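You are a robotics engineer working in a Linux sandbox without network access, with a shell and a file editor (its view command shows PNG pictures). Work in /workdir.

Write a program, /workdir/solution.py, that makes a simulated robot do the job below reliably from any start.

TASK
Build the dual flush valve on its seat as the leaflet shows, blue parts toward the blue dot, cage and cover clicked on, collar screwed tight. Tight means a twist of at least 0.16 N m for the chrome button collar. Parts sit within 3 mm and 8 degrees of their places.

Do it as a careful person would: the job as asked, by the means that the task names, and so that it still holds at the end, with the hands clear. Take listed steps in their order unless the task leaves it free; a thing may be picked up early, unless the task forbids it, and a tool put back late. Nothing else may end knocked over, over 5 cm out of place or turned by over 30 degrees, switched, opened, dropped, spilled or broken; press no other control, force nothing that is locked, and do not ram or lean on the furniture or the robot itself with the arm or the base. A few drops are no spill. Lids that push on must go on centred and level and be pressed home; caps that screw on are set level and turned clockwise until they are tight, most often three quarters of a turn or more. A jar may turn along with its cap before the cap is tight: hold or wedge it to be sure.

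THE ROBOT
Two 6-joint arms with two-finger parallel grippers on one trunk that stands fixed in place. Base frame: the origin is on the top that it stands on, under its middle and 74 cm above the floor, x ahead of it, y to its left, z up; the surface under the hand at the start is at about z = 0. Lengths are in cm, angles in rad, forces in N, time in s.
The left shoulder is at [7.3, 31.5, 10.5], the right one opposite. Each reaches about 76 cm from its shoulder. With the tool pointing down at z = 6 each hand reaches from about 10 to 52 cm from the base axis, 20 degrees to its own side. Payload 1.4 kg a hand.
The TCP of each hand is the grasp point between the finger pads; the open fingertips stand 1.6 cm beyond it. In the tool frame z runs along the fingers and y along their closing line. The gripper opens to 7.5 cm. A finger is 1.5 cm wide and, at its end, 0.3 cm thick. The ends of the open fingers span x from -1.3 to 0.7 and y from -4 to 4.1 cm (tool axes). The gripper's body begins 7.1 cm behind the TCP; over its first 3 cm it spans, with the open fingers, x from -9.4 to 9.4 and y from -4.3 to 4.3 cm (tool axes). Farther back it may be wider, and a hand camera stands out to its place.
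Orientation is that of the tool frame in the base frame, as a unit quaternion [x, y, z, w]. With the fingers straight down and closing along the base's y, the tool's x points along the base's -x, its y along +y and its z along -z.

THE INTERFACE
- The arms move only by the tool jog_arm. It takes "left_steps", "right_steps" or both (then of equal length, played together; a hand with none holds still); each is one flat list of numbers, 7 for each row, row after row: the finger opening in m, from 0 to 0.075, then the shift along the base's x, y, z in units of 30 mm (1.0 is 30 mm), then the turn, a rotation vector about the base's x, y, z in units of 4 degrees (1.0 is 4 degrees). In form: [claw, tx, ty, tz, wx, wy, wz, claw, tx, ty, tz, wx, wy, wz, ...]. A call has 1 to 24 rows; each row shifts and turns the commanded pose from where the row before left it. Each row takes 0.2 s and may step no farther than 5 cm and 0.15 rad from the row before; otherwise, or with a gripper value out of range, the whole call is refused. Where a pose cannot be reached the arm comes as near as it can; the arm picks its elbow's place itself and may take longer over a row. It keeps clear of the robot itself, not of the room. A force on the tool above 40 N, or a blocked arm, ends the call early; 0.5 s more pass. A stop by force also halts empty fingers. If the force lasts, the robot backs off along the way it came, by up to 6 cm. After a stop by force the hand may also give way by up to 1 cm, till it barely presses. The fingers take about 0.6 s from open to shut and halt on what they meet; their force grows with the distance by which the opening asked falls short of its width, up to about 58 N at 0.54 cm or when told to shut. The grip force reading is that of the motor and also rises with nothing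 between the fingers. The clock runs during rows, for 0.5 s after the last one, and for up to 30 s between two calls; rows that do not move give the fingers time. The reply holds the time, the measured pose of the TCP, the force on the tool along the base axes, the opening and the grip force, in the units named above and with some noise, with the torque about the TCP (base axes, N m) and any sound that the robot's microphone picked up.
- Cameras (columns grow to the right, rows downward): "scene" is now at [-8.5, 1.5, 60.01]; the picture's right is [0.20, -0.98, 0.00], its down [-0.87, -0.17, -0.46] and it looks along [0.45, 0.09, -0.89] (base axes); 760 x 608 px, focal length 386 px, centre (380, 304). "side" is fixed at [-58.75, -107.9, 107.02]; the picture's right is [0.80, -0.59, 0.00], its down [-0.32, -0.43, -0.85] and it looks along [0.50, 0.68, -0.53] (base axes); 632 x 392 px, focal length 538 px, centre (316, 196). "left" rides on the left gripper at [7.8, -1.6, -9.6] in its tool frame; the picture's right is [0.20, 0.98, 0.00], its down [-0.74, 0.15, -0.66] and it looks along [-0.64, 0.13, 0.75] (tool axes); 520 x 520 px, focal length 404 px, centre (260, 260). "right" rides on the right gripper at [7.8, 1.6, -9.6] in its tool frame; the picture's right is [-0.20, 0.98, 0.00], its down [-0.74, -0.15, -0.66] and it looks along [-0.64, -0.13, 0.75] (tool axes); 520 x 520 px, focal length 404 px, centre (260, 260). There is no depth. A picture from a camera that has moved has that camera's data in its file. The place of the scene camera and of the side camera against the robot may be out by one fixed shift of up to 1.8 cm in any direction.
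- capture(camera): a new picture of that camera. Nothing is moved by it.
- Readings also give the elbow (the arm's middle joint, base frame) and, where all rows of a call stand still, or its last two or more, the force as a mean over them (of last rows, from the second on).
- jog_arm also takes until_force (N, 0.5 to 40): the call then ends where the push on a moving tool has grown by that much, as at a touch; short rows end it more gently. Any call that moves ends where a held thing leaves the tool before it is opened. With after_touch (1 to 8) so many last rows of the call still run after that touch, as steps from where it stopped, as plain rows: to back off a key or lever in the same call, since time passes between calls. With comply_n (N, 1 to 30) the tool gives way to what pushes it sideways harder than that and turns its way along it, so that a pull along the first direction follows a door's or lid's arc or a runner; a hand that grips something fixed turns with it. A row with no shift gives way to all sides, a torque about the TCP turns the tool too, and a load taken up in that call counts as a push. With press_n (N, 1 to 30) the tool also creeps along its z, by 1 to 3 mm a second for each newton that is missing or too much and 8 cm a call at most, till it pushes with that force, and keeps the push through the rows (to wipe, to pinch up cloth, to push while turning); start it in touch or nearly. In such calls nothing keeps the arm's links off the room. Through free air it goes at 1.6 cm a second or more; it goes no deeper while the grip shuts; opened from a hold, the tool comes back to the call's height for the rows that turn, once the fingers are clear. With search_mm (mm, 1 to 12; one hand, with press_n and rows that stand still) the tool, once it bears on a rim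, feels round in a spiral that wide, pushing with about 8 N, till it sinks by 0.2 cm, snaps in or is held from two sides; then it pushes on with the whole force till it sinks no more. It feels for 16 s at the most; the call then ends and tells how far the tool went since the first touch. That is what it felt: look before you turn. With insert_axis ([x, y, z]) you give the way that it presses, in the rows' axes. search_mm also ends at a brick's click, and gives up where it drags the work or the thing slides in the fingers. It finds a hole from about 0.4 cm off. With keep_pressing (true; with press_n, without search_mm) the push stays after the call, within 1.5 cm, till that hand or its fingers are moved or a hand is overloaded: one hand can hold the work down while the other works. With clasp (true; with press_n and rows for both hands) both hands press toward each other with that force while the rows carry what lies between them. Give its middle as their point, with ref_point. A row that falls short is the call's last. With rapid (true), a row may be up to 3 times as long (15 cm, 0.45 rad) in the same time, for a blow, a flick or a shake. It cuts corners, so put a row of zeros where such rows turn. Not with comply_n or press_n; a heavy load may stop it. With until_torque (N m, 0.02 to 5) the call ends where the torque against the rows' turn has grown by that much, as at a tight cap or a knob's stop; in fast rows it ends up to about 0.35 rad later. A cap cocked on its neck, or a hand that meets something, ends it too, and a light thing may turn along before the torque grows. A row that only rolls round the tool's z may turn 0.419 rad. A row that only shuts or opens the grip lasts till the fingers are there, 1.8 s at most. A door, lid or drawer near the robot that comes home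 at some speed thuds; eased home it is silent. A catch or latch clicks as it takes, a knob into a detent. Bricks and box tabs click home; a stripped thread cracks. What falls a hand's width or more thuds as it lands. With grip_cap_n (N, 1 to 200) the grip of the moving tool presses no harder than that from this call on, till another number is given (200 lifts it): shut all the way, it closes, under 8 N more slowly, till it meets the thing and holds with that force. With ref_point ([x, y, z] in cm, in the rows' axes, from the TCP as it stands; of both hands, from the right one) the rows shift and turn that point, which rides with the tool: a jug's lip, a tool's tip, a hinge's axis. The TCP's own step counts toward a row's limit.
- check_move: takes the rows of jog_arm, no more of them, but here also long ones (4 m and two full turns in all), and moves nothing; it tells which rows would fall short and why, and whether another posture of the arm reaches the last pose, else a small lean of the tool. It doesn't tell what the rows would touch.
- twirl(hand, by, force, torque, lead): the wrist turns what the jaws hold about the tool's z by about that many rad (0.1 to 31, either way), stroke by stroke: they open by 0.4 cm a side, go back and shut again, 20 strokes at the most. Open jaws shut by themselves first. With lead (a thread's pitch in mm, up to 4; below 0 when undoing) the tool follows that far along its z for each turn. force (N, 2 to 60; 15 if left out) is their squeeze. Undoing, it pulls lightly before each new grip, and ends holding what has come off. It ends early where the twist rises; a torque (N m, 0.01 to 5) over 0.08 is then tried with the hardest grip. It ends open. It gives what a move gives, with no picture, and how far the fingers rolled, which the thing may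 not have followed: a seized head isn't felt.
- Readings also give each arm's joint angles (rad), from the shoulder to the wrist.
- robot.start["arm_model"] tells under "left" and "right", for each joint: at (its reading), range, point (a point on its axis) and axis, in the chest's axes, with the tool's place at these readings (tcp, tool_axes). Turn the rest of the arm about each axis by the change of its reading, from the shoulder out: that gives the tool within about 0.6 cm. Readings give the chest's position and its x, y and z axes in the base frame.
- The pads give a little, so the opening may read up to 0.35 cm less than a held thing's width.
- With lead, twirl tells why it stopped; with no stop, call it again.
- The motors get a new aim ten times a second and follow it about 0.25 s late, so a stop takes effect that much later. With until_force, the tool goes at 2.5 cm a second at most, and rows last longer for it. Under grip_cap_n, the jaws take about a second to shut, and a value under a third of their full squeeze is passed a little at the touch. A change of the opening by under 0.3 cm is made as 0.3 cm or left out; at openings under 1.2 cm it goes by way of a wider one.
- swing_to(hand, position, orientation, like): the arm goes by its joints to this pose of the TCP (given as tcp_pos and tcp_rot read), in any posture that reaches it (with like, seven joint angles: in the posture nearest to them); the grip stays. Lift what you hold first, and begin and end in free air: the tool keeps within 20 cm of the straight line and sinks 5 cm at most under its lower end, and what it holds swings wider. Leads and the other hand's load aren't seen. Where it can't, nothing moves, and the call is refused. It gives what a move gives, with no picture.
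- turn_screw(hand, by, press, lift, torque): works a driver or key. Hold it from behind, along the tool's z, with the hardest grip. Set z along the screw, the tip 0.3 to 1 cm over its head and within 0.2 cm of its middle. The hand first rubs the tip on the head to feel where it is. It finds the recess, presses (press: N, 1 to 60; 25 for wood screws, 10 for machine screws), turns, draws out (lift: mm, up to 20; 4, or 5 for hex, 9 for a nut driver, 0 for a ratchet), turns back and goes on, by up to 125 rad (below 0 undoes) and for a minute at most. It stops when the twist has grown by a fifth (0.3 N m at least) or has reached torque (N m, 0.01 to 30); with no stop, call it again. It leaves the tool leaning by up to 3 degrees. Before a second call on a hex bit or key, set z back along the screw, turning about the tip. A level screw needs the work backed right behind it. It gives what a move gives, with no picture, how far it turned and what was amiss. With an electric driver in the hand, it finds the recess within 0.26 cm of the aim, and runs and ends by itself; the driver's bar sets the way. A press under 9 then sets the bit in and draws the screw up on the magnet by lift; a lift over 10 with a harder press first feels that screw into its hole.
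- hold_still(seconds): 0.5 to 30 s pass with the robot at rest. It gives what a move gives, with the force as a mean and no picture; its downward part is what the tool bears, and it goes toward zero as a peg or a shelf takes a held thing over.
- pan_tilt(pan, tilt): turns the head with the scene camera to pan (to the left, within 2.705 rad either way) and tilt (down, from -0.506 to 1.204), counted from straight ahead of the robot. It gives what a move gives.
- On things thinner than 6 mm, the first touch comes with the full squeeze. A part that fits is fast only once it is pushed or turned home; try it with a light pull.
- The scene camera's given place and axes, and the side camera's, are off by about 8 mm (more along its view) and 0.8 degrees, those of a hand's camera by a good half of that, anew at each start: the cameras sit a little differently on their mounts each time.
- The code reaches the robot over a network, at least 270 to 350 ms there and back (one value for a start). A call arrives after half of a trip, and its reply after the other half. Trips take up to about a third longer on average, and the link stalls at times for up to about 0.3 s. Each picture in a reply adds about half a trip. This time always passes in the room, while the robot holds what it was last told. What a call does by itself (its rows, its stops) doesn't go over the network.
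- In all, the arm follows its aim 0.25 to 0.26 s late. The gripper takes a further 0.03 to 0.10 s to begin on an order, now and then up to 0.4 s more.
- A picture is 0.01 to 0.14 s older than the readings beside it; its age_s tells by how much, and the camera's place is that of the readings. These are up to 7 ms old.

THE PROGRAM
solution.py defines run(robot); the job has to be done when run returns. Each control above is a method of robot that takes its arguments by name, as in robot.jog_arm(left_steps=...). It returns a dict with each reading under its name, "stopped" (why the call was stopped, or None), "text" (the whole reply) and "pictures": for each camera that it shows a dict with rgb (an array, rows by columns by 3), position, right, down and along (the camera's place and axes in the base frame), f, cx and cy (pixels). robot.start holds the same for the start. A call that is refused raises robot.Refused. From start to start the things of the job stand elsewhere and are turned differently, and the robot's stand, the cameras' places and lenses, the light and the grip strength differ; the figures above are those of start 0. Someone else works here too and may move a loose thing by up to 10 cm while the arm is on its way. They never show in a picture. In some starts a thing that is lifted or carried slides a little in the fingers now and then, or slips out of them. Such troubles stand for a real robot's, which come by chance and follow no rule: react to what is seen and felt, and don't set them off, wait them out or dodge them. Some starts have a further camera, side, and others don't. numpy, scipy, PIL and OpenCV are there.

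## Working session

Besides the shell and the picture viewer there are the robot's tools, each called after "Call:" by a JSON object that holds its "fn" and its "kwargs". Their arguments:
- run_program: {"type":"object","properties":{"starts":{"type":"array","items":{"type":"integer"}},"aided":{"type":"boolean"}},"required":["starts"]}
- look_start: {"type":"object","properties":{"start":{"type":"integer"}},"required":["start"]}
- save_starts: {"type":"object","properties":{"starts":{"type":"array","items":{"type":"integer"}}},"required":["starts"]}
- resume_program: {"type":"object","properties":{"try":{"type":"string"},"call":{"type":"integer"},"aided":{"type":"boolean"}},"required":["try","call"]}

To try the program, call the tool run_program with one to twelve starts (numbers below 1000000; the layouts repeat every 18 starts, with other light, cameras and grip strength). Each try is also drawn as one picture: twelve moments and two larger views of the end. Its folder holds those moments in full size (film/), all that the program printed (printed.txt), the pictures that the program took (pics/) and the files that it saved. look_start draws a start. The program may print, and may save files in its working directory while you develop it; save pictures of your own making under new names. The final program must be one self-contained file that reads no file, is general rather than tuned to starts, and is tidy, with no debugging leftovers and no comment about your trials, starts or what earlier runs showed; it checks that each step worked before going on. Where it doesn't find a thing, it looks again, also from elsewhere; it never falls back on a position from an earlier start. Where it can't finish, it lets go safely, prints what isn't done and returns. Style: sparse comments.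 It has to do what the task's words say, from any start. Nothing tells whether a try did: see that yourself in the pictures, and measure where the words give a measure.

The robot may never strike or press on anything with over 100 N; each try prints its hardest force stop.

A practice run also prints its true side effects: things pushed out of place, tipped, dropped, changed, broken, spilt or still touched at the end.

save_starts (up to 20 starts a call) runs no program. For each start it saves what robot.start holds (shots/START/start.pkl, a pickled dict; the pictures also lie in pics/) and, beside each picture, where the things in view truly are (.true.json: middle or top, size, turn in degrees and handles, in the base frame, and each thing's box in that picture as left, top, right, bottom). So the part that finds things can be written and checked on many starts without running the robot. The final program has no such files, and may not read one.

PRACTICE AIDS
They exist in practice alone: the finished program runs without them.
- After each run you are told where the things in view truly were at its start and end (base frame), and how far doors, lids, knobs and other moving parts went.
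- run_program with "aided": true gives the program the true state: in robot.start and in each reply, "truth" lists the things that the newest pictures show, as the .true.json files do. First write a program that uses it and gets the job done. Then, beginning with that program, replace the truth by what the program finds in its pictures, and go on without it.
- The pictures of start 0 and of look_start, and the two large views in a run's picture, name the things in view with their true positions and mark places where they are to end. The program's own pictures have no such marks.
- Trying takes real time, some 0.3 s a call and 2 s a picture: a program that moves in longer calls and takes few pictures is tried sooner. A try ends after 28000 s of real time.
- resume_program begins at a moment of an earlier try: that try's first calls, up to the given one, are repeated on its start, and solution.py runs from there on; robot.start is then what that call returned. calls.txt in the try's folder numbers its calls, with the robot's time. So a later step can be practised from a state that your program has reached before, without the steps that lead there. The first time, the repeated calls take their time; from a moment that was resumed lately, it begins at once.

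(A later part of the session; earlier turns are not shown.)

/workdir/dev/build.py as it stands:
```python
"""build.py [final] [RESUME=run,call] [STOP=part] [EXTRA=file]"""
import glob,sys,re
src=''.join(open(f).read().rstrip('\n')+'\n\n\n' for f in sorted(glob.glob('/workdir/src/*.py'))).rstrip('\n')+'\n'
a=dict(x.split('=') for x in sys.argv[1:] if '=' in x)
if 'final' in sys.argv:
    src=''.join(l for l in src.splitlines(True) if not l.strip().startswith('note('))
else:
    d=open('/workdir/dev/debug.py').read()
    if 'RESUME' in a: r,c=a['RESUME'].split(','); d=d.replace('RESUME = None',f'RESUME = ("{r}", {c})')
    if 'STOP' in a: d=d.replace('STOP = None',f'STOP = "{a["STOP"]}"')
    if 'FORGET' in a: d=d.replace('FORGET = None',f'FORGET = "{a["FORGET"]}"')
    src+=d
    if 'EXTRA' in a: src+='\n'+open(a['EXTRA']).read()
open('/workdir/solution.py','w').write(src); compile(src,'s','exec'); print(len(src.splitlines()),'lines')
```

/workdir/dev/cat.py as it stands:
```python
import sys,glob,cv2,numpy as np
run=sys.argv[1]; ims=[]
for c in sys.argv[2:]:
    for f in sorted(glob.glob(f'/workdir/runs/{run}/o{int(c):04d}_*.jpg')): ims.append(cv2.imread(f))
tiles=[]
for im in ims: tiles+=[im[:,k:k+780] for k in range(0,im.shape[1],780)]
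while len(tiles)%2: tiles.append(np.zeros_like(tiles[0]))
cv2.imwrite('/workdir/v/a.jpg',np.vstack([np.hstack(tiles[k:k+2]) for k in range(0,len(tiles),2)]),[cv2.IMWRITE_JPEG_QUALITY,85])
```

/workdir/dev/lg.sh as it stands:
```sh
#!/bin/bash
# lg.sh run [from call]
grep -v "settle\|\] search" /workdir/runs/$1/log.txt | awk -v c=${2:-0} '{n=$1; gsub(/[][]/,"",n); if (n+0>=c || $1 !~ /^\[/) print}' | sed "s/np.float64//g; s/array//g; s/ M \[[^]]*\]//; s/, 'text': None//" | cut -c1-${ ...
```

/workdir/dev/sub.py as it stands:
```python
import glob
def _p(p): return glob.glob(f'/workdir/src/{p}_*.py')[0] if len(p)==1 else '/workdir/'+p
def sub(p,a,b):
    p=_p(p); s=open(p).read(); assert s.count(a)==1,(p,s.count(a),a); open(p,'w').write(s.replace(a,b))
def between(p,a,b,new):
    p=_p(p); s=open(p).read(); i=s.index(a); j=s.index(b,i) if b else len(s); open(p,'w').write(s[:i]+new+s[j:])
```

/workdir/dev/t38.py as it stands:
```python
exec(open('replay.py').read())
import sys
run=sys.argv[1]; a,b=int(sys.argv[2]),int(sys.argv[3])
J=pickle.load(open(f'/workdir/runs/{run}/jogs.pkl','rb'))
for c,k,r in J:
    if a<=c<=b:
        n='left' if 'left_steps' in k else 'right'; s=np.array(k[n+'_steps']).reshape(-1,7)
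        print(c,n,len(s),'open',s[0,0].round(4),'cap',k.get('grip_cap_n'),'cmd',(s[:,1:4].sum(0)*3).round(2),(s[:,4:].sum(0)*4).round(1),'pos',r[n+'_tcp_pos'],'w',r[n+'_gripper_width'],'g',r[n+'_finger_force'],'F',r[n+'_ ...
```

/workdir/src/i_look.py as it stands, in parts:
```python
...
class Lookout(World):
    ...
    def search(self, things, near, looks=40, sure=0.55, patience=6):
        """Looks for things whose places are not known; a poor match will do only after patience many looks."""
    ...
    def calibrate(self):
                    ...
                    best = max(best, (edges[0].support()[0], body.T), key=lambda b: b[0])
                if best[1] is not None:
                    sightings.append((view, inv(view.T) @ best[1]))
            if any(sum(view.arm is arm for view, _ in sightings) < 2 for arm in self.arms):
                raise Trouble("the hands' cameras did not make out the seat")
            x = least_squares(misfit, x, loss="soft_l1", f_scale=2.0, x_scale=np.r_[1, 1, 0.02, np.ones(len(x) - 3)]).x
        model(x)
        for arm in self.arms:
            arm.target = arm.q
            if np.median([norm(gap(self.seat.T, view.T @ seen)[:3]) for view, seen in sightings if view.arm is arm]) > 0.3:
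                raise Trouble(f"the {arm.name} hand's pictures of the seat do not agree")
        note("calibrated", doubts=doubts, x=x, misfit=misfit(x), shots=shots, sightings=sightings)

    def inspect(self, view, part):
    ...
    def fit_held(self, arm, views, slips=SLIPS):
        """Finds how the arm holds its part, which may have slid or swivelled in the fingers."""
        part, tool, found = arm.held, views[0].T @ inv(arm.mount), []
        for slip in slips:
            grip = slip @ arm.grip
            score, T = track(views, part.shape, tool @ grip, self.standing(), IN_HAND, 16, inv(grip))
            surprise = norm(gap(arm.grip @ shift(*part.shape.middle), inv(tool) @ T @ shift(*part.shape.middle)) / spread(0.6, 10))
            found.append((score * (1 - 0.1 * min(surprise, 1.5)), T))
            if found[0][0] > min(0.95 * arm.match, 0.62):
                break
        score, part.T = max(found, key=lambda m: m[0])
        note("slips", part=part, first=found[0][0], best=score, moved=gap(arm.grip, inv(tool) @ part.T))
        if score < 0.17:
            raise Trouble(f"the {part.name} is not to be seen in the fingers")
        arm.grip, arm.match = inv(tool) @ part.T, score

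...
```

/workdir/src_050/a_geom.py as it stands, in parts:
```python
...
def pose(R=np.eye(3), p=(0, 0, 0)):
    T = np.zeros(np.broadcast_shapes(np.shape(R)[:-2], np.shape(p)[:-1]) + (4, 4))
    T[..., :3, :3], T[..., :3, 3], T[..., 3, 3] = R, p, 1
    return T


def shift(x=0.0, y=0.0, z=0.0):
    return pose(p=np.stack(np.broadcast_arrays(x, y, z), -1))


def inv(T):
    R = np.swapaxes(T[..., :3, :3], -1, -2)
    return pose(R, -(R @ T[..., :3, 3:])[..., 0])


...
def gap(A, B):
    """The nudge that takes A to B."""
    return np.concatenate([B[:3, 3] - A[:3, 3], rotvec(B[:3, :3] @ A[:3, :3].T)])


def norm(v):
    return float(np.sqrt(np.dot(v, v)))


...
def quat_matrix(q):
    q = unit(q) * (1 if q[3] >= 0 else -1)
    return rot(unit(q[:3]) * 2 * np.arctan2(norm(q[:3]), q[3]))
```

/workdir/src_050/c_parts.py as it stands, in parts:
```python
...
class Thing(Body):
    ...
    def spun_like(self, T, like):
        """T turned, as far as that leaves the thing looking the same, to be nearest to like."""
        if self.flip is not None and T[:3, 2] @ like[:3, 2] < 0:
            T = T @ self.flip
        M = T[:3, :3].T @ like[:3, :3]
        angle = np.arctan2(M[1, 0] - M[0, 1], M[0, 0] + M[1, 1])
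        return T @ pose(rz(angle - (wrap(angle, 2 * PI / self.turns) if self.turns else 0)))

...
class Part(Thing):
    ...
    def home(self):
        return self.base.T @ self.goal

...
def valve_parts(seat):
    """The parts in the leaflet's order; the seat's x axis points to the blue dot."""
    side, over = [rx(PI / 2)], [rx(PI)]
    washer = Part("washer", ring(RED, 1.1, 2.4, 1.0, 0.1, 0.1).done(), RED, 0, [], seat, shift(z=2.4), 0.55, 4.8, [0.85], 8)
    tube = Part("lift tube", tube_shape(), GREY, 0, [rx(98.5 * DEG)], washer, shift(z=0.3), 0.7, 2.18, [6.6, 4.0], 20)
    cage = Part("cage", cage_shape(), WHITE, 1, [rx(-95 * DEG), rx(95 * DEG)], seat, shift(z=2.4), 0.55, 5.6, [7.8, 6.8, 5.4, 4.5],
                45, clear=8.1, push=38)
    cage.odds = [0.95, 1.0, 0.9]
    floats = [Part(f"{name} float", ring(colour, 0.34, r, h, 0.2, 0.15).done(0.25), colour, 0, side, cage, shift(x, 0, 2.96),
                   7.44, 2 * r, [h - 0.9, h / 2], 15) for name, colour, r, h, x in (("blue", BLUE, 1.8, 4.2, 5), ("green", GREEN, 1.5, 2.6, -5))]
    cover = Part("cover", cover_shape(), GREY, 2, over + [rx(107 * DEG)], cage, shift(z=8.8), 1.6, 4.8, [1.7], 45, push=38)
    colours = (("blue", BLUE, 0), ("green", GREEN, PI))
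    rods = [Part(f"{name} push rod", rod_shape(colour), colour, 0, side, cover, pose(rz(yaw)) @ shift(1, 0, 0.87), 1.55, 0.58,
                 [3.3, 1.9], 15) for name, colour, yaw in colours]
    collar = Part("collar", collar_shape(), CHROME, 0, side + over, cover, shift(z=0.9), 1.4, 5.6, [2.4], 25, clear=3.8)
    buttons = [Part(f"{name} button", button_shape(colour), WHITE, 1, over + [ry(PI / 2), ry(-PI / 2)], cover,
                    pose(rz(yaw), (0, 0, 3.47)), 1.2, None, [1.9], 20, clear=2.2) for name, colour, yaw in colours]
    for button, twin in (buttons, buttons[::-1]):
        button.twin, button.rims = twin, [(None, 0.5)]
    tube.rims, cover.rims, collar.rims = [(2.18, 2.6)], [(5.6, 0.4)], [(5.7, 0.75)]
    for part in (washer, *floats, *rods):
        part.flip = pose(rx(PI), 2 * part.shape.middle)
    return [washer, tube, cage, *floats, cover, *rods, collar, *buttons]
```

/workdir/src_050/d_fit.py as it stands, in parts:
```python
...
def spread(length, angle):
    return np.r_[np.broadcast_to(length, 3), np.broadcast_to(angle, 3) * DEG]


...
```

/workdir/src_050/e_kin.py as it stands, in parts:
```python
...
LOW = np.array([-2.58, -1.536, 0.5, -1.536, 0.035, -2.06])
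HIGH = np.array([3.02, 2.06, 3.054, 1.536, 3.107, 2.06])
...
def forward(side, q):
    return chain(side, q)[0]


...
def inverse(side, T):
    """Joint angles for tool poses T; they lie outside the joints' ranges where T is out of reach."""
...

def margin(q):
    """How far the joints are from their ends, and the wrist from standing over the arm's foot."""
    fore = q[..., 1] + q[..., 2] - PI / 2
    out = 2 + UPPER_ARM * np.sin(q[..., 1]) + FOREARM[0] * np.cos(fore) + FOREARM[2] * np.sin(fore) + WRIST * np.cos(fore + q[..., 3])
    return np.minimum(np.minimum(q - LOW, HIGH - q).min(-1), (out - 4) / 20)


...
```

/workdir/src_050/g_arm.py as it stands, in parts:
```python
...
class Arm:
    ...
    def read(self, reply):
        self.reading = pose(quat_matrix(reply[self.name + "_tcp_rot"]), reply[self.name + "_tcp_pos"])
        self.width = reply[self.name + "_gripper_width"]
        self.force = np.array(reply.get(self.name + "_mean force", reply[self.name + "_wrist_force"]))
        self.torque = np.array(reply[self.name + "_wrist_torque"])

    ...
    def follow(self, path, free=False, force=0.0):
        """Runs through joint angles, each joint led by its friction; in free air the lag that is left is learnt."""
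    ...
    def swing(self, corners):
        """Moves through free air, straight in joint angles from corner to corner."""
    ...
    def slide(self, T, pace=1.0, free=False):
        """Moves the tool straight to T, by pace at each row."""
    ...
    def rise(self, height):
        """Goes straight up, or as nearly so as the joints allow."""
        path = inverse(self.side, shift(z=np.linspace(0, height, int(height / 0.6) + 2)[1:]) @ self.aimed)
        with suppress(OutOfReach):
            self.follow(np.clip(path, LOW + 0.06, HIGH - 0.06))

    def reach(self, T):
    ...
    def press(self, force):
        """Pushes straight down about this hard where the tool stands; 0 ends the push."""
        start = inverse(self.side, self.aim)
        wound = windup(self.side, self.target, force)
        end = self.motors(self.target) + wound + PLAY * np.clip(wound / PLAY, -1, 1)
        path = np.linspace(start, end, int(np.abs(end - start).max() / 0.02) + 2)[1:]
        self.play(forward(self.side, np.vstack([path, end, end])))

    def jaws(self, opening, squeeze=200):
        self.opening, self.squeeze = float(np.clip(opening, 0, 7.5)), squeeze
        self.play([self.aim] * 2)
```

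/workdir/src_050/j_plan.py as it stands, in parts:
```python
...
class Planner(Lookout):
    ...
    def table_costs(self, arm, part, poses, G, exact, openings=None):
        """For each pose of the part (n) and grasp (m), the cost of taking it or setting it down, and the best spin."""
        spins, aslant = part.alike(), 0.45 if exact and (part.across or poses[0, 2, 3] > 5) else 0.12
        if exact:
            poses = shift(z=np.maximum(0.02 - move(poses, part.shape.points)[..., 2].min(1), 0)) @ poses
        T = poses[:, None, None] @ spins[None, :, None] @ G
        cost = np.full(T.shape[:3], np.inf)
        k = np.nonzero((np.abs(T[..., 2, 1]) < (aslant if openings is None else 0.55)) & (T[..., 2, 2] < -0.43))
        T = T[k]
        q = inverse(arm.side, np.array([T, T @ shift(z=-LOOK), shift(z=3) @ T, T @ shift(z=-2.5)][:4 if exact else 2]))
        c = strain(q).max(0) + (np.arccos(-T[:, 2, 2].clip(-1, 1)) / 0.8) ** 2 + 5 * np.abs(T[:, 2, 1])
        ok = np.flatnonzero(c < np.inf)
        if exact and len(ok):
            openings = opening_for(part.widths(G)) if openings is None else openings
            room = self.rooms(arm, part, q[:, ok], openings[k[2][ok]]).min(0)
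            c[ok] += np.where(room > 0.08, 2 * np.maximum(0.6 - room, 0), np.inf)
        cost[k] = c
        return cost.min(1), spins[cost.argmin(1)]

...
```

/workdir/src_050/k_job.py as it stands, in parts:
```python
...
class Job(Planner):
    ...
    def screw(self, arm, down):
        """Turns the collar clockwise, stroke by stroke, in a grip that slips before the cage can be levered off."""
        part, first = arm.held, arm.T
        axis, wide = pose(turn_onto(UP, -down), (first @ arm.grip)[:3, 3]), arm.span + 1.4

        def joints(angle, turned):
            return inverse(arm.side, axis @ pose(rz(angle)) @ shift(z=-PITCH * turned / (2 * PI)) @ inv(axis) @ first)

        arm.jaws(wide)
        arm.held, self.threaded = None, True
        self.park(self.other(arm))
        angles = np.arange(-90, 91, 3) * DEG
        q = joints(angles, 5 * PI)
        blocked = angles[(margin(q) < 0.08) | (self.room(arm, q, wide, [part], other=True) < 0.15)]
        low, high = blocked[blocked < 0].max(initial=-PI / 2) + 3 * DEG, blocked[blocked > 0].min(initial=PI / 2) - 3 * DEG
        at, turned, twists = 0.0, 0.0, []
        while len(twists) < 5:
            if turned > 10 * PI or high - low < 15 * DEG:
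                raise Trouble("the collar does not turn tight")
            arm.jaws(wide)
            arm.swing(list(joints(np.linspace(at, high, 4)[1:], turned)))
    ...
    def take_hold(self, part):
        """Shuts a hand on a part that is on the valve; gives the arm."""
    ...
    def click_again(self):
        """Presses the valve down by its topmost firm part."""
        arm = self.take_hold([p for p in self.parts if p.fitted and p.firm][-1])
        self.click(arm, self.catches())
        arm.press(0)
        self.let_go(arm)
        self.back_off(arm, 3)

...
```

```bash
cd /workdir/dev; python3 t38.py 050_start51 256 260 | cut -c1-220; python3 t38.py 050_start59 372 376 | cut -c1-220;  python3 t38.py 050_start58 290 306 | cut -c1-220; cd ..; python3 dev/cat.py 050_start60 446 455; dev/lg.sh 050_start60 455 200 | head -14
```

```text
256 left 4 open 0.0278 cap 200 cmd [ 0.03 -0.91 -3.51] [-0.3 -0.  -0.7] pos [21.06, -14.48, 8.12] w 2.83 g 0.1 F [0.1, 0.3, 1.5] M [0.04, 0.02, 0.04] []
257 left 6 open 0.0278 cap 200 cmd [ 0.27 -0.24 -0.88] [ 0.2 -0.5  1. ] pos [21.24, -14.89, 7.23] w 2.83 g 0.0 F [-0.3, -0.1, 0.7] M [0.02, -0.01, -0.02] []
258 left 8 open 0.0278 cap 200 cmd [ 0.13 -0.83 -2.28] [ 0.1  0.4 -0. ] pos [21.39, -15.61, 4.82] w 2.83 g 0.0 F [-0.2, 1.1, 0.5] M [0.02, 0.0, 0.0] []
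259 left 2 open 0.0 cap 15 cmd [0. 0. 0.] [0. 0. 0.] pos [21.31, -15.67, 4.49] w 1.3 g 14.3 F [0.2, -0.3, 2.4] M [0.03, -0.1, 0.03] []
260 left 2 open 0.0278 cap 200 cmd [0. 0. 0.] [0. 0. 0.] pos [21.31, -15.68, 4.48] w 2.78 g 0.1 F [0.7, 1.8, 0.7] M [-0.01, 0.0, 0.0] []
372 left 4 open 0.0278 cap 200 cmd [ 0.57 -1.21 -3.04] [ 1.  -1.1  0.1] pos [21.85, -18.57, 7.83] w 2.91 g 0.1 F [-1.0, 3.4, -0.4] M [0.05, 0.07, 0.06] []
373 left 6 open 0.0278 cap 200 cmd [-0.13  0.15 -1.52] [1.3 0.7 0.6] pos [21.87, -18.86, 6.81] w 2.91 g 0.1 F [0.7, 0.7, 0.6] M [0.01, 0.05, -0.06] []
374 left 8 open 0.0278 cap 200 cmd [ 0.24 -0.81 -2.21] [-0.1  0.3 -0.2] pos [22.07, -19.52, 4.57] w 2.91 g 0.2 F [-0.4, 1.3, 0.6] M [0.04, 0.06, -0.02] []
375 left 2 open 0.0 cap 15 cmd [0. 0. 0.] [0. 0. 0.] pos [22.03, -19.55, 4.19] w 1.33 g 13.4 F [-0.1, 2.9, 1.0] M [-0.03, -0.01, -0.03] []
376 left 2 open 0.0278 cap 200 cmd [0. 0. 0.] [0. 0. 0.] pos [22.04, -19.55, 4.19] w 2.73 g 0.0 F [-0.4, 1.0, -0.2] M [0.03, 0.0, -0.01] []
291 left 4 open 0.0278 cap 200 cmd [ 0.26 -1.31 -2.75] [ 1.  -0.7  1. ] pos [21.34, -18.64, 8.52] w 2.62 g 0.1 F [-0.8, 3.3, 0.0] M [0.05, 0.01, -0.03] []
292 left 6 open 0.0278 cap 200 cmd [-0.08  0.16 -1.53] [ 1.5  0.5 -0. ] pos [21.38, -18.85, 7.31] w 2.62 g 0.1 F [0.5, 0.8, 1.0] M [0.05, 0.03, -0.02] []
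293 left 8 open 0.0278 cap 200 cmd [ 0.25 -0.8  -2.2 ] [-0.1  0.3 -0.1] pos [21.58, -19.59, 4.91] w 2.62 g 0.0 F [0.0, 1.2, 0.9] M [0.04, 0.01, 0.02] []
294 left 4 open 0.0278 cap 200 cmd [0.18 1.18 4.57] [-1.4 -0.4 -0. ] pos [21.66, -18.66, 7.53] w 2.62 g 0.0 F [0.1, 0.2, -1.0] M [0.0, -0.02, 0.01] []
295 left 6 open 0.0278 cap 200 cmd [-0.47 -0.3  -2.08] [1.3 0.  0.1] pos [21.51, -18.74, 7.16] w 2.62 g 0.1 F [0.8, -0.9, 1.4] M [0.04, 0.01, -0.04] []
296 left 7 open 0.0278 cap 200 cmd [ 0.17 -0.75 -1.87] [-0.2  0.2 -0.2] pos [21.63, -19.39, 5.6] w 2.62 g 0.1 F [-0.3, 1.0, 0.0] M [0.02, 0.0, -0.01] []
297 left 3 open 0.0278 cap 200 cmd [-0.01 -0.72  0.24] [-1.  -0.6  0.1] pos [21.55, -20.08, 5.43] w 2.62 g 0.1 F [-1.0, 3.0, -0.6] M [-0.02, 0.0, -0.03] []
298 left 4 open 0.0278 cap 200 cmd [0.16 1.78 4.07] [-0.4  0.5 -0.2] pos [21.52, -18.82, 8.08] w 2.62 g 0.1 F [0.0, -0.6, -0.7] M [-0.04, -0.02, 0.01] []
299 left 6 open 0.0278 cap 200 cmd [-0.43 -0.24 -2.33] [ 1.7 -0.1  0.2] pos [21.25, -18.76, 7.46] w 2.62 g 0.2 F [0.1, -0.1, 0.9] M [0.01, 0.0, -0.05] []
300 left 7 open 0.0278 cap 200 cmd [ 0.29 -0.75 -2.04] [-0.2  0.2 -0.1] pos [21.46, -19.45, 5.72] w 2.62 g 0.1 F [-0.6, 1.2, 0.8] M [0.03, 0.0, 0.0] []
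301 left 3 open 0.0278 cap 200 cmd [ 0.42 -0.58  0.15] [-1.1 -0.3  0. ] pos [21.78, -19.86, 5.3] w 2.62 g 0.0 F [-1.6, 4.0, -1.0] M [0.01, 0.02, 0.02] []
302 left 4 open 0.0278 cap 200 cmd [-0.2   1.68  4.19] [-0.2 -0.  -0. ] pos [21.53, -18.66, 8.3] w 2.62 g 0.0 F [-0.6, -1.7, -0.1] M [-0.06, -0.04, 0.04] []
303 left 6 open 0.0278 cap 200 cmd [-0.48 -0.33 -2.42] [1.7 0.2 0.1] pos [21.32, -18.61, 7.48] w 2.62 g 0.1 F [-0.3, 1.2, 0.3] M [0.04, -0.01, 0.0] []
304 left 7 open 0.0278 cap 200 cmd [ 0.25 -0.81 -2.01] [-0.2  0.2 -0.2] pos [21.52, -19.31, 5.32] w 2.62 g 0.0 F [-0.8, 1.7, 0.1] M [0.05, 0.02, -0.03] []
305 left 3 open 0.0278 cap 200 cmd [-0.07 -0.38  0.36] [-0.  -0.3  0.1] pos [21.71, -19.98, 5.49] w 2.62 g 0.1 F [-1.7, 3.9, -0.9] M [-0.02, 0.0, -0.05] []
306 left 3 open 0.0278 cap 200 cmd [-0.13  0.11  0.32] [-1.1 -0.3 -0. ] pos [21.47, -19.49, 4.2] w 2.62 g 0.0 F [3.1, -4.2, 0.3] M [0.01, -0.02, -0.04] []
[455] SLIP blue button 0.22 -> 0.24 [-1.4 2.1 12.7mm -2.3 23.5 1.4deg]
[455] TROUBLE the left arm cannot reach that far
[463]   sink {'rows': 9, 'gone': 1.6} [0.0 0.1 -16.0mm 0.0 0.0 0.0deg] F [-0.25  0.01  2.94] w 1.91
[464]   sink {'rows': 4, 'gone': 1.6} [0.3 -0.1 -16.0mm 0.1 -0.1 -0.1deg] F [-0.25  0.05  4.08] w 1.91
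[464]   set down {} [1.4 0.1 -0.8mm 0.3 0.2 0.1deg] F [-0.25  0.05  4.08] w 1.91
[468] plan blue button left cost 0.0+5.6 tilt 5 tcp z 2.62 at [31.39 52.54  0.  ]  [(([12., 63.]), (1.0))]
[470] inspect blue button score 0.80 edges 0.81 99 moved [-3.4 1.2 4.0mm 0.5 0.1 4.2deg] z 0.40
[474]   reach {'crept': ([ 0.03,  0.11, -0.11])} [1.1 0.9 -0.3mm 0.0 -0.1 0.2deg] F [-0.8 -1.7 -0.1] w 4.21
[475]   gripped {}  F [-0.55 -0.65 -0.11] w 1.91
[479] SLIP blue button 0.22 -> 0.22 [0.3 -0.1 0.7mm 0.1 -0.8 -1.1deg]
[482]   sink {'rows': 9, 'gone': 0.94} [-0.4 0.1 -9.4mm 0.3 -0.2 0.1deg] F [-0.28 -0.22  2.84] w 1.91
[482]   set down {} [0.5 -2.7 6.4mm -0.4 -0.2 -0.0deg] F [-0.28 -0.22  2.84] w 1.91
[485] plan blue button left cost 0.8+0.7 tilt 20 tcp z 3.22 at [12.05 62.45  0.  ]  []
[488] inspect blue button score 0.80 edges 0.81 103 moved [-4.2 0.8 7.5mm 0.9 0.7 -0.8deg] z 0.75
```

View /workdir/v/a.jpg

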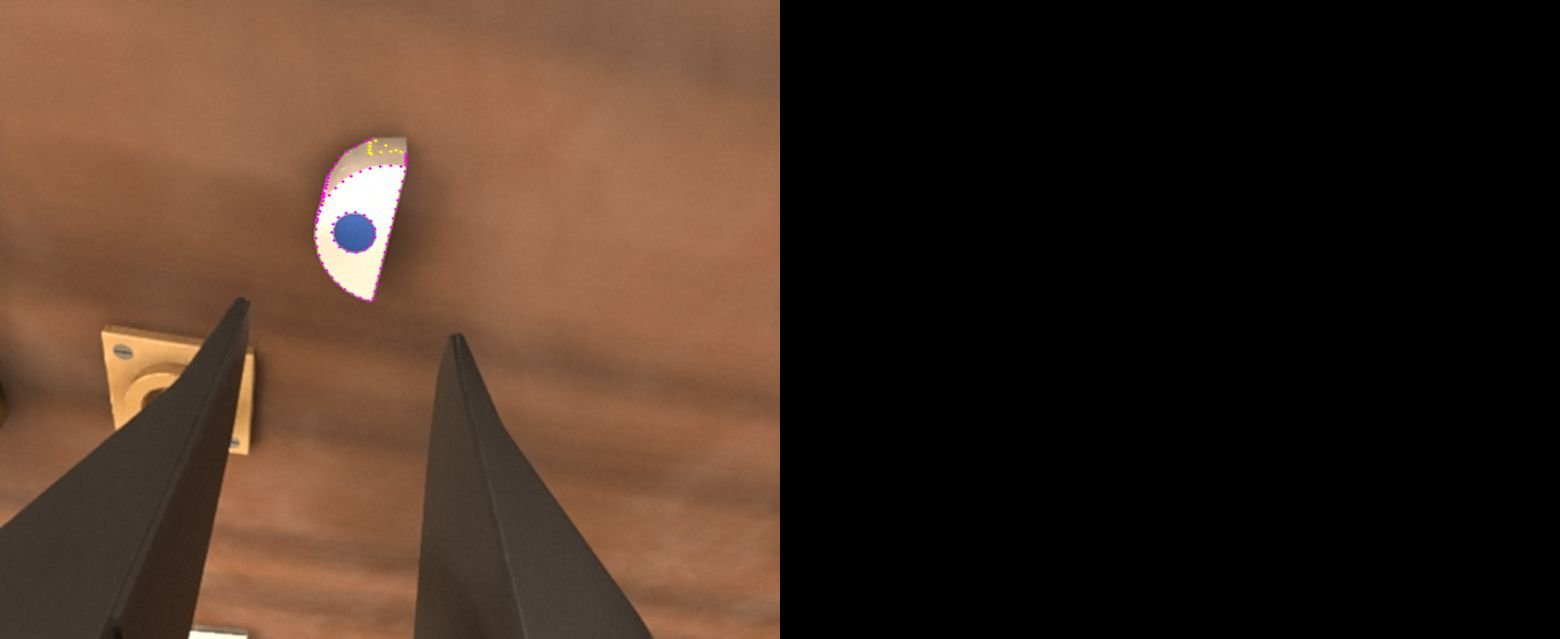

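```bash
cd /workdir; dev/lg.sh 050_start49 585 190 | grep -v "held\|VIEW\|sink {" | head -50; echo; dev/lg.sh 050_start52 505 190 | grep -v "held\|VIEW\|sink {" | head -44
```

```text
[587]   reach {'crept': ([0., 0., 0.])} [-0.6 2.1 -0.1mm 0.4 -0.1 0.1deg] F [ 0.  -0.6  0.8] w 4.15
[588]   gripped {}  F [-0.39 -0.04  0.25] w 1.91
[596]   hover green button [3.6 9.7 10.1mm 1.4 0.9 -0.5deg]
[599]   hover green button [-2.2 -0.8 -0.9mm -1.0 2.1 0.9deg]
[601]   hover green button [-2.2 -9.9 12.6mm -0.9 2.1 1.1deg]
[606]   hover green button [-0.1 -0.1 2.3mm 0.9 0.2 0.8deg]
[610]   sunk {'height': 1.01, 'release': 0.9, 'askew': 0.45}  F [-1.82 -1.88  7.34] w 1.9
[614]   hover green button [-0.8 4.6 30.1mm 1.2 -5.2 -3.7deg]
[623]   hover green button [-0.8 0.5 2.1mm 0.4 1.5 1.7deg]
[630]   hover green button [-0.0 0.0 0.7mm 0.1 0.3 -1.3deg]
[635]   sunk {'height': 1.03, 'release': 0.9, 'askew': 0.38}  F [-2.25 -2.16  7.45] w 1.9
[639]   hover green button [3.7 7.4 30.4mm 0.1 -5.2 -3.5deg]
[643]   hover green button [-1.2 0.1 -1.6mm 0.4 1.8 2.1deg]
[650]   hover green button [0.2 0.0 -0.4mm -0.4 -0.1 0.2deg]
[654]   sunk {'height': 1.11, 'release': 0.9, 'askew': 0.27}  F [-2.58 -2.72  7.52] w 1.9
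[656] TROUBLE the green button does not go into its place
[663]   set down {} [2.0 2.5 -0.2mm 0.4 -0.4 -0.1deg] F [-0.5  -0.12  3.18] w 1.91
[678] placed blue button own 0.66/14 0.29/26 base 0.66/125 0.53/70
[678]   result blue button [2.0 -1.8 0.4mm 8.3 6.4 -8.0deg]
[678] plan green button right cost 0.8+4.1 tilt 30 tcp z 3.20 at [19.28 -0.83  0.  ]  []
[680] inspect green button score 0.73 edges 0.76 113 moved [-2.4 0.0 1.2mm -0.2 0.4 1.7deg] z 0.12
[683]   reach {'crept': ([ 0., -0., -0.])} [0.8 -1.4 -0.6mm -0.2 0.0 -0.5deg] F [-1.3 -0.4  1.1] w 4.2
[684]   gripped {}  F [-0.08  0.34  1.2 ] w 1.89
[692]   hover green button [4.4 11.1 5.3mm 0.7 1.2 1.7deg]
[696]   hover green button [-0.6 -1.5 -0.7mm -0.2 1.6 -0.2deg]
[698]   hover green button [-0.7 -10.5 12.8mm -0.1 1.7 -0.1deg]
[703]   hover green button [0.2 -0.3 1.6mm -0.1 0.1 0.5deg]
[707]   sunk {'height': 0.96, 'release': 0.9, 'askew': 0.06}  F [0.19 1.73 6.14] w 1.89
[712] placed green button own 0.62/61 0.86/28 base 0.80/42 0.58/69
[712]   result green button [0.0 0.5 0.2mm -3.0 -0.3 -0.3deg]
[714] placed blue button own 0.60/58 0.63/25 base 0.81/42 0.57/69
[714]   result blue button [2.2 -0.9 -0.1mm -1.1 1.4 -2.6deg]
[718] end 1364s

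[506]   hover green button [-1.2 9.6 11.4mm -1.3 1.1 0.6deg]
[510]   hover green button [-0.3 -0.1 0.2mm 0.8 0.4 -0.4deg]
[512]   hover green button [-0.7 -8.9 13.8mm 0.8 0.3 -0.4deg]
[521]   hover green button [0.6 0.4 1.1mm -0.5 0.2 -0.4deg]
[526]   sunk {'height': 0.99, 'release': 0.9, 'askew': 0.34}  F [-1.36 -2.12  7.2 ] w 1.91
[531] placed green button own 0.66/66 0.84/33 base 0.77/140 0.50/54
[531]   result green button [4.6 2.5 3.9mm -12.6 -22.3 4.0deg]
[536]   tapped {} [-0.6 -0.1 0.8mm 0.8 -0.3 -0.1deg] F [1.77 1.28 4.26] w 0.06
[542] placed green button own 0.67/68 0.72/30 base 0.80/149 0.53/54
[542]   result green button [4.5 2.5 3.7mm -12.1 -22.2 4.0deg]
[547]   tapped {} [-0.4 0.8 0.6mm 1.0 -0.8 -0.1deg] F [1.52 1.5  4.88] w 0.0
[553] placed green button own 0.66/69 0.73/32 base 0.79/151 0.52/54
[553]   result green button [4.5 2.5 3.7mm -12.4 -22.3 4.3deg]
[553] TROUBLE the green button does not sit right
[568] stray green button [('0.52', [32.5, -9.8, 16.3], 25), ('0.50', [32.4, -9.8, 16.3], 24), ('0.50', [32.4, -9.8, 16.3], 23)]
[568]   result green button [4.9 2.2 3.8mm -11.9 -21.4 5.0deg]
[570] placed blue button own 0.49/41 0.74/38 base 0.58/99 0.47/57
[570]   result blue button [-0.0 1.9 0.4mm -7.7 0.1 3.4deg]
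[570] plan green button left cost 7.7+8.2 tilt 10 tcp z 3.23 at [32.89 -8.98 15.04]  [(([19., 12.]), (1.0))]
[574] inspect green button score 0.78 edges 0.84 57 moved [0.6 0.5 1.5mm 0.3 -0.4 -0.2deg] z 15.18
[577]   reach {'crept': ([ 0.,  0., -0.])} [0.6 0.8 0.3mm 0.1 -0.2 0.2deg] F [-0.2 -1.   0.7] w 6.01
[578]   gripped {}  F [-0.26  0.36  1.12] w 3.7
[584]   set down {} [-1.0 1.2 0.6mm 0.4 0.2 -0.1deg] F [0.08 0.02 2.08] w 3.7
[587] plan green button right cost 0.6+3.5 tilt 20 tcp z 3.22 at [19.15 11.83  0.  ]  []
[592] inspect green button score 0.80 edges 0.79 83 moved [-0.2 -0.4 1.7mm 0.3 0.2 -0.5deg] z 0.17
[595]   reach {'crept': ([-0., -0.,  0.])} [1.7 -0.7 1.0mm -0.0 0.1 -0.0deg] F [-0.5  0.1  1.3] w 4.2
[596]   gripped {}  F [-0.41 -0.04  1.54] w 1.89
[602]   hover green button [-3.2 11.1 3.2mm -0.6 1.5 0.5deg]
[605]   hover green button [-0.6 0.3 0.7mm 0.1 0.0 0.1deg]
[607]   hover green button [-1.0 -8.6 14.3mm 0.1 0.0 0.0deg]
[612]   hover green button [0.1 -0.6 1.2mm -0.4 -0.1 0.8deg]
[616]   sunk {'height': 0.7, 'release': 0.75, 'askew': 0.12}  F [0.45 0.26 5.7 ] w 1.89
[621] placed green button own 0.62/71 0.83/36 base 0.81/131 0.48/54
[621]   result green button [-0.5 -0.7 0.1mm -0.5 -0.6 -2.0deg]
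[623] placed blue button own 0.69/70 0.67/26 base 0.81/130 0.48/54
[623]   result blue button [0.2 -0.2 0.1mm 2.2 0.1 1.0deg]
[627] end 1185s
```

```bash
cd /workdir; cat > dev/t39.py <<'EOF'
import glob,re,sys
for f in sorted(sum((glob.glob(f'/workdir/runs/{p}*/log.txt') for p in sys.argv[1:]),[])):
    L=open(f).read().split('\n'); on=False; out=[]
    for i,l in enumerate(L):
        if '===== green button' in l: on=True
        if on and 'sunk' in l:
            m=re.search(r"'height': (?:np.float64\()?([-\d.]+)\)?, 'release': ([-\d.]+), 'askew': (?:np.float64\()?([-\d.]+)\)?\}\s+F \[(.*?)\]",l)
            if not m: continue
            nxt=next((x for x in L[i+1:i+8] if 'result green' in x or 'hover' in x or 'TROUBLE' in x),'')
            out.append(f"h{m[1]} r{m[2]} a{m[3]} F[{' '.join(m[4].split())}] -> "+(nxt.split('button')[-1] if 'result' in nxt else 'retry'))
    if out: print(f.split('/')[3], ' | '.join(out))
EOF
python3 dev/t39.py 044 045 046 047 048 049 050 | cut -c1-330
```

```text
044_start33 h0.83 r0.9 a0.13 F[0.6 1.34 5.18] ->  [0.2 -0.9 -2.3mm -1.1 2.9 1.7deg]
044_start34 h0.78 r0.9 a0.12 F[0.58 0. 5.84] ->  [-0.3 0.5 0.7mm -2.8 0.5 0.0deg]
044_start35 h0.76 r0.9 a0.07 F[1.58 -1.69 3.61] ->  [1.1 -0.3 -0.2mm -2.8 0.4 -1.6deg]
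044_start36 h0.86 r0.9 a0.35 F[0.75 -2.1 5.] ->  [0.0 0.3 -0.1mm -1.4 -0.7 -1.7deg]
044_start46 h0.87 r0.9 a0.16 F[0.57 1.33 4.87] ->  [0.3 -0.0 0.6mm -1.3 2.4 -0.6deg]
044_start47 h0.74 r0.9 a0.13 F[0.59 -0.52 4.84] ->  [0.1 0.9 0.6mm -2.0 1.6 -1.0deg]
044_start48 h0.8 r0.45 a0.24 F[2.73 -2.75 3.35] ->  [0.2 -0.3 -0.2mm 0.1 0.1 1.9deg]
045_start33 h0.29 r0.0 a0.2 F[1.71 0.38 5.73] ->  [0.6 -0.6 1.0mm -6.6 0.1 0.8deg]
046_start39 h0.62 r0.75 a0.11 F[0.76 0.13 5.47] ->  [0.2 0.7 0.4mm -2.9 3.0 1.7deg]
046_start40 h0.83 r0.9 a0.34 F[0.13 -2.59 4.93] ->  [1.3 0.0 0.1mm -2.5 1.2 -1.0deg]
046_start41 h0.85 r0.6 a0.27 F[0.9 -1.71 5.1] ->  [0.5 -0.2 -0.2mm 0.2 1.6 2.1deg]
046_start43 h0.39 r0.6 a0.1 F[2.33 0.49 3.98] ->  [1.2 -0.4 0.5mm -1.1 0.6 4.5deg]
046_start44 h0.75 r0.9 a0.38 F[1.29 -1.24 4.23] ->  [-1.1 0.2 0.2mm -3.7 -2.4 -0.2deg]
046_start45 h0.67 r0.75 a0.05 F[1.44 0.41 5.28] ->  [-0.1 0.6 0.3mm -1.7 0.1 0.0deg]
047_start4 h0.92 r0.9 a0.33 F[0.27 -2.75 4.73] ->  [1.3 0.0 -0.3mm -2.9 -0.6 -3.4deg]
048_start12 h0.79 r0.9 a0.18 F[1.39 -2.73 3.63] ->  [-1.0 1.2 0.3mm -2.7 -2.6 -0.2deg]
050_start49 h1.01 r0.9 a0.45 F[-1.82 -1.88 7.34] -> retry | h1.03 r0.9 a0.38 F[-2.25 -2.16 7.45] -> retry | h1.11 r0.9 a0.27 F[-2.58 -2.72 7.52] -> retry | h0.96 r0.9 a0.06 F[0.19 1.73 6.14] ->  [0.0 0.5 0.2mm -3.0 -0.3 -0.3deg]
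050_start50 h0.77 r0.9 a0.2 F[1.41 -2.55 5.01] ->  [0.8 0.3 0.1mm -3.0 -1.7 -0.5deg]
050_start52 h0.99 r0.9 a0.34 F[-1.36 -2.12 7.2] ->  [4.6 2.5 3.9mm -12.6 -22.3 4.0deg] | h0.7 r0.75 a0.12 F[0.45 0.26 5.7] ->  [-0.5 -0.7 0.1mm -0.5 -0.6 -2.0deg]
050_start53 h0.73 r0.9 a0.21 F[1.35 -1.48 4.91] ->  [-0.2 -1.1 0.1mm -2.0 -0.6 -5.4deg]
050_start54 h0.78 r0.9 a0.25 F[0.19 -2.05 5.32] ->  [-0.1 -0.3 0.3mm -1.6 -0.4 -5.1deg]
050_start56 h0.7 r0.75 a0.09 F[1.35 -0.25 5.01] ->  [-0.3 -0.8 0.3mm -2.4 -0.1 -0.3deg]
050_start57 h0.53 r0.6 a0.2 F[-0.07 0.69 6.05] ->  [-0.4 0.2 -0.3mm -1.5 -0.1 1.2deg]
050_start58 h0.83 r0.9 a0.4 F[0.32 -2.63 4.51] ->  [0.3 -0.9 -0.1mm 0.6 0.7 -5.0deg]
050_start59 h0.98 r0.0 a0.26 F[1.19 -2. 3.72] ->  [-0.2 0.8 0.0mm -1.6 2.1 3.7deg]
050_start60 h0.79 r0.9 a0.31 F[0.25 -1.29 4.42] ->  [-1.7 0.9 0.2mm -3.8 -3.5 -0.8deg]
050_start61 h0.39 r0.3 a0.11 F[1.23 0.02 4.89] ->  [0.7 -0.8 0.7mm -3.4 2.4 1.7deg]
```

```bash
cd /workdir && cat > dev/e9.py <<'EOF'
from sub import *
sub('e', '''def margin(q):
''', '''def nearest(side, T):
    """Joint angles that bring the tool to the place of T, turned from T only as far as the joints' ends demand."""
    q, low, high = inverse(side, T), LOW + 0.06, HIGH - 0.06
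    if ((q > low) & (q < high)).all():
        return q
    start = q.clip(low + 1e-3, high - 1e-3)
    return least_squares(lambda x: gap(T, forward(side, x)) / spread(1, 20), start, bounds=(low, high)).x


def margin(q):
''')
sub('g', '''        path = inverse(self.side, shift(z=np.linspace(0, height, int(height / 0.6) + 2)[1:]) @ self.aimed)
        with suppress(OutOfReach):
            self.follow(np.clip(path, LOW + 0.06, HIGH - 0.06))
''', '''        heights = np.linspace(0, height, int(height / 0.6) + 2)[1:]
        with suppress(OutOfReach):
            self.follow([nearest(self.side, shift(z=z) @ self.aimed) for z in heights])
''')
sub('k', '''        arm.jaws(wide)
        arm.held, self.threaded = None, True
''', '''        def swing_back(angle):
            arm.jaws(wide)
            arm.swing(list(joints(np.linspace(at, angle, 4)[1:], turned)))
            return angle

        arm.jaws(wide)
        arm.held, self.threaded = None, True
''')
sub('k', '''            arm.jaws(wide)
            arm.swing(list(joints(np.linspace(at, high, 4)[1:], turned)))
            arm.jaws(0, 10)
            at = high
''', '''            at = swing_back(high)
            arm.jaws(0, 10)
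''')
sub('k', '''            arm.target = arm.q
            arm.press(0)

    def click(''', '''            arm.target = arm.q
            arm.press(0)
        swing_back(0.0)

    def click(''')
sub('k', '''        """Presses the valve down by its topmost firm part."""
        arm = self.take_hold([p for p in self.parts if p.fitted and p.firm][-1])
''', '''        """Takes the valve by its topmost firm part, stands it upright if it leans, and presses it down."""
        part = [p for p in self.parts if p.fitted and p.firm][-1]
        arm = self.take_hold(part)
        upright = part.spun_like(part.home(), arm.T @ arm.grip) @ inv(arm.grip)
        if norm(gap(arm.T, upright)[:2]) > 0.4:
            arm.slide(upright, 0.2)
''')
sub('i', '''            found.append((score * (1 - 0.1 * min(surprise, 1.5)), T))
''', '''            found.append((score - (0.03 + 0.06 * score) * min(surprise, 1.5), T))
''')
sub('c', '[3.3, 1.9], 15)', '[3.5, 1.9], 15)')
sub('j', '''        ok = np.flatnonzero(c < np.inf)
        if exact and len(ok):
''', '''        c += 0.06 * np.maximum(np.linalg.norm(T[:, :2, 3] - (6, -30 * arm.side), axis=1) - 45, 0)
        ok = np.flatnonzero(c < np.inf)
        if exact and len(ok):
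''')
EOF
cd dev && python3 e9.py && cd .. && python3 dev/build.py RESUME=050_start51,490 && cat > dev/t40.py <<'EOF'
exec(open('replay.py').read())
J=pickle.load(open('/workdir/runs/050_start51/jogs.pkl','rb'))
r=[r for c,k,r in J if c==457][0]
T=pose(quat_matrix(r['right_tcp_rot']),r['right_tcp_pos'])
t=time.time()
for z in np.arange(0,5,0.8):
    W=shift(z=z)@T; q=inverse(1,W); p=nearest(1,W); print(q.round(2),p.round(2),gap(W,forward(1,p)).round(2))
print(time.time()-t)
EOF
cd dev && python3 t40.py; grep -n "def spread" -A4 ../src/*.py; cat t19.py | head -30
```

```text
2780 lines
[1.15 0.55 1.01 1.4  2.09 1.31] [1.15 0.55 1.01 1.4  2.09 1.31] [ 0.  0. -0. -0. -0.  0.]
[1.15 0.56 0.96 1.44 2.09 1.31] [1.15 0.56 0.96 1.44 2.09 1.31] [ 0. -0.  0. -0. -0.  0.]
[1.15 0.57 0.9  1.49 2.09 1.31] [1.15 0.57 0.92 1.48 2.09 1.31] [ 0. -0. -0.  0. -0.  0.]
[1.15 0.59 0.84 1.53 2.09 1.31] [1.15 0.55 0.91 1.48 2.09 1.3 ] [ 0.   -0.   -0.    0.02 -0.01  0.01]
[1.15 0.61 0.77 1.58 2.09 1.31] [1.15 0.54 0.9  1.48 2.09 1.29] [ 0.   -0.01 -0.01  0.04 -0.02  0.02]
[1.15 0.64 0.69 1.63 2.09 1.31] [1.15 0.53 0.89 1.48 2.09 1.28] [ 0.   -0.01 -0.01  0.05 -0.03  0.03]
[1.15 0.68 0.58 1.7  2.09 1.31] [1.15 0.51 0.88 1.48 2.09 1.27] [ 0.   -0.01 -0.02  0.07 -0.04  0.03]
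0.03383612632751465
../src/d_fit.py:207:def spread(length, angle):
../src/d_fit.py-208-    return np.r_[np.broadcast_to(length, 3), np.broadcast_to(angle, 3) * DEG]
../src/d_fit.py-209-
../src/d_fit.py-210-
../src/d_fit.py-211-def fit(pairs, bodies, free, ties, reaches=(8, 4, 2.5), noise=1.0):
from lib import *
import lib
class R:
    def __init__(s,st): s.start=st
def world(k):
    st=pickle.load(open(f'../shots/{k}/start.pkl','rb')); w=Planner(R(st)); v=View(st['pictures']['scene']); tr=start_truth(k)
    w.leaflet.T=find_leaflet(v,w.leaflet,[])[1]; w.leaflet.doubt=0.7
    for t in [w.seat]+w.loose[:2]:
        t.T=find(v,t,w.standing())[0][1]
    for p in w.parts:
        n=short(p.name)
        if 'rod' in n:
            sg=np.sign(w.stand.T[1,0])*(1 if 'blue' in n else -1); p.T=w.stand.T@shift(2.1*sg,0,0.6)
        else: p.T=p.at_rest(tr[n]); p.doubt=0.5
    return w
def show(tag,**k):
    if tag=='plan':
        G=k['G']; print(f"{k['part'].name[:1]+k['part'].name[-3:]}:{k['arm'].name[0]} {k['cost'][0]:.1f}+{k['cost'][1]:.1f} t{np.arctan2(-G[2,0],-G[2,2])/DEG:.0f}",end='')
        print("" if 'chain' not in k else f" via{len(k['chain'])}",end=' | ')
lib.note=show
if __name__=='__main__':
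  for k in map(int,sys.argv[1:]):
    w=world(k); t0=time.time(); print(k,w.seat.T[:2,3].round(),end=' ')
    if k==int(sys.argv[1]): print([len(grasps(p)[0]) for p in w.parts])
    for p in w.parts:
        try:
            for i in range(6):
                arm,T,G,_,_,rel,dest=w.plan(p); rel=rel=='fit_part'
                if rel:
                    if p.twin: arm.held,arm.grip=p,inv(G); print('w%.1f r%.2f'%(p.widths(G),w.release_height(arm,p.base.T@dest)),end=' '); arm.held=None
```

Call:
{"fn": "resume_program", "kwargs": {"try": "runs/050_start51", "call": 490}}

```text
start 51: the program ran to its end; ended at 1772 s after 246 calls; force stops 1, the hardest at 40 N; side effects: none; picture: runs/051_start51/film.png
truly, at the start (base frame, cm): red valve washer middle [39.9, 6.7, 0.5], turned 164.0 degrees; grey lift tube middle [16.4, 18.3, 3.9], turned -126.0 degrees; blue float middle [21.6, 34.6, 2.1], turned -135.0 degrees; green float middle [37.2, 20.2, 1.3], turned -174.0 degrees; blue push rod middle [22.3, -14.6, 2.5], turned -90.0 degrees; blue dotted button middle [41.4, 41.8, 1.1], turned 62.0 degrees; green push rod middle [22.3, -18.8, 2.5], turned -90.0 degrees; green dotted button middle [9.7, -2.8, 1.1], turned 20.0 degrees; valve cage middle [50.8, -18.8, 3.1], turned -57.0 degrees; grey valve cover middle [25.1, 45.9, 1.2], turned 90.0 degrees; chrome button collar middle [35.6, -26.2, 1.7], turned 145.0 degrees; valve leaflet middle [57.0, 15.6, 13.3], turned -89.0 degrees
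truly, at the end (base frame, cm): red valve washer middle [28.3, 6.8, 2.9], turned 167.0 degrees; grey lift tube middle [28.3, 6.8, 6.7], turned -156.0 degrees; blue float middle [28.3, 11.9, 7.5], turned 81.0 degrees; green float middle [28.3, 1.8, 6.7], turned 125.0 degrees; blue dotted button middle [28.2, 7.8, 15.8], turned 94.0 degrees; green dotted button middle [28.3, 5.7, 15.8], turned -86.0 degrees; valve cage middle [28.3, 6.8, 7.6], turned -90.0 degrees; grey valve cover middle [28.3, 6.8, 12.4], turned 90.0 degrees; chrome button collar middle [28.3, 6.8, 13.8], turned -171.0 degrees
Trying again: the left arm stopped short (stopped in row 3 (left hand): the force on the tool passed its limit at 40 N (the readings are from after the stop); the commanded pose is now the measured one)
Trying again: the cage does not click on
Trying again: the cage does not click on
The valve is built.
```

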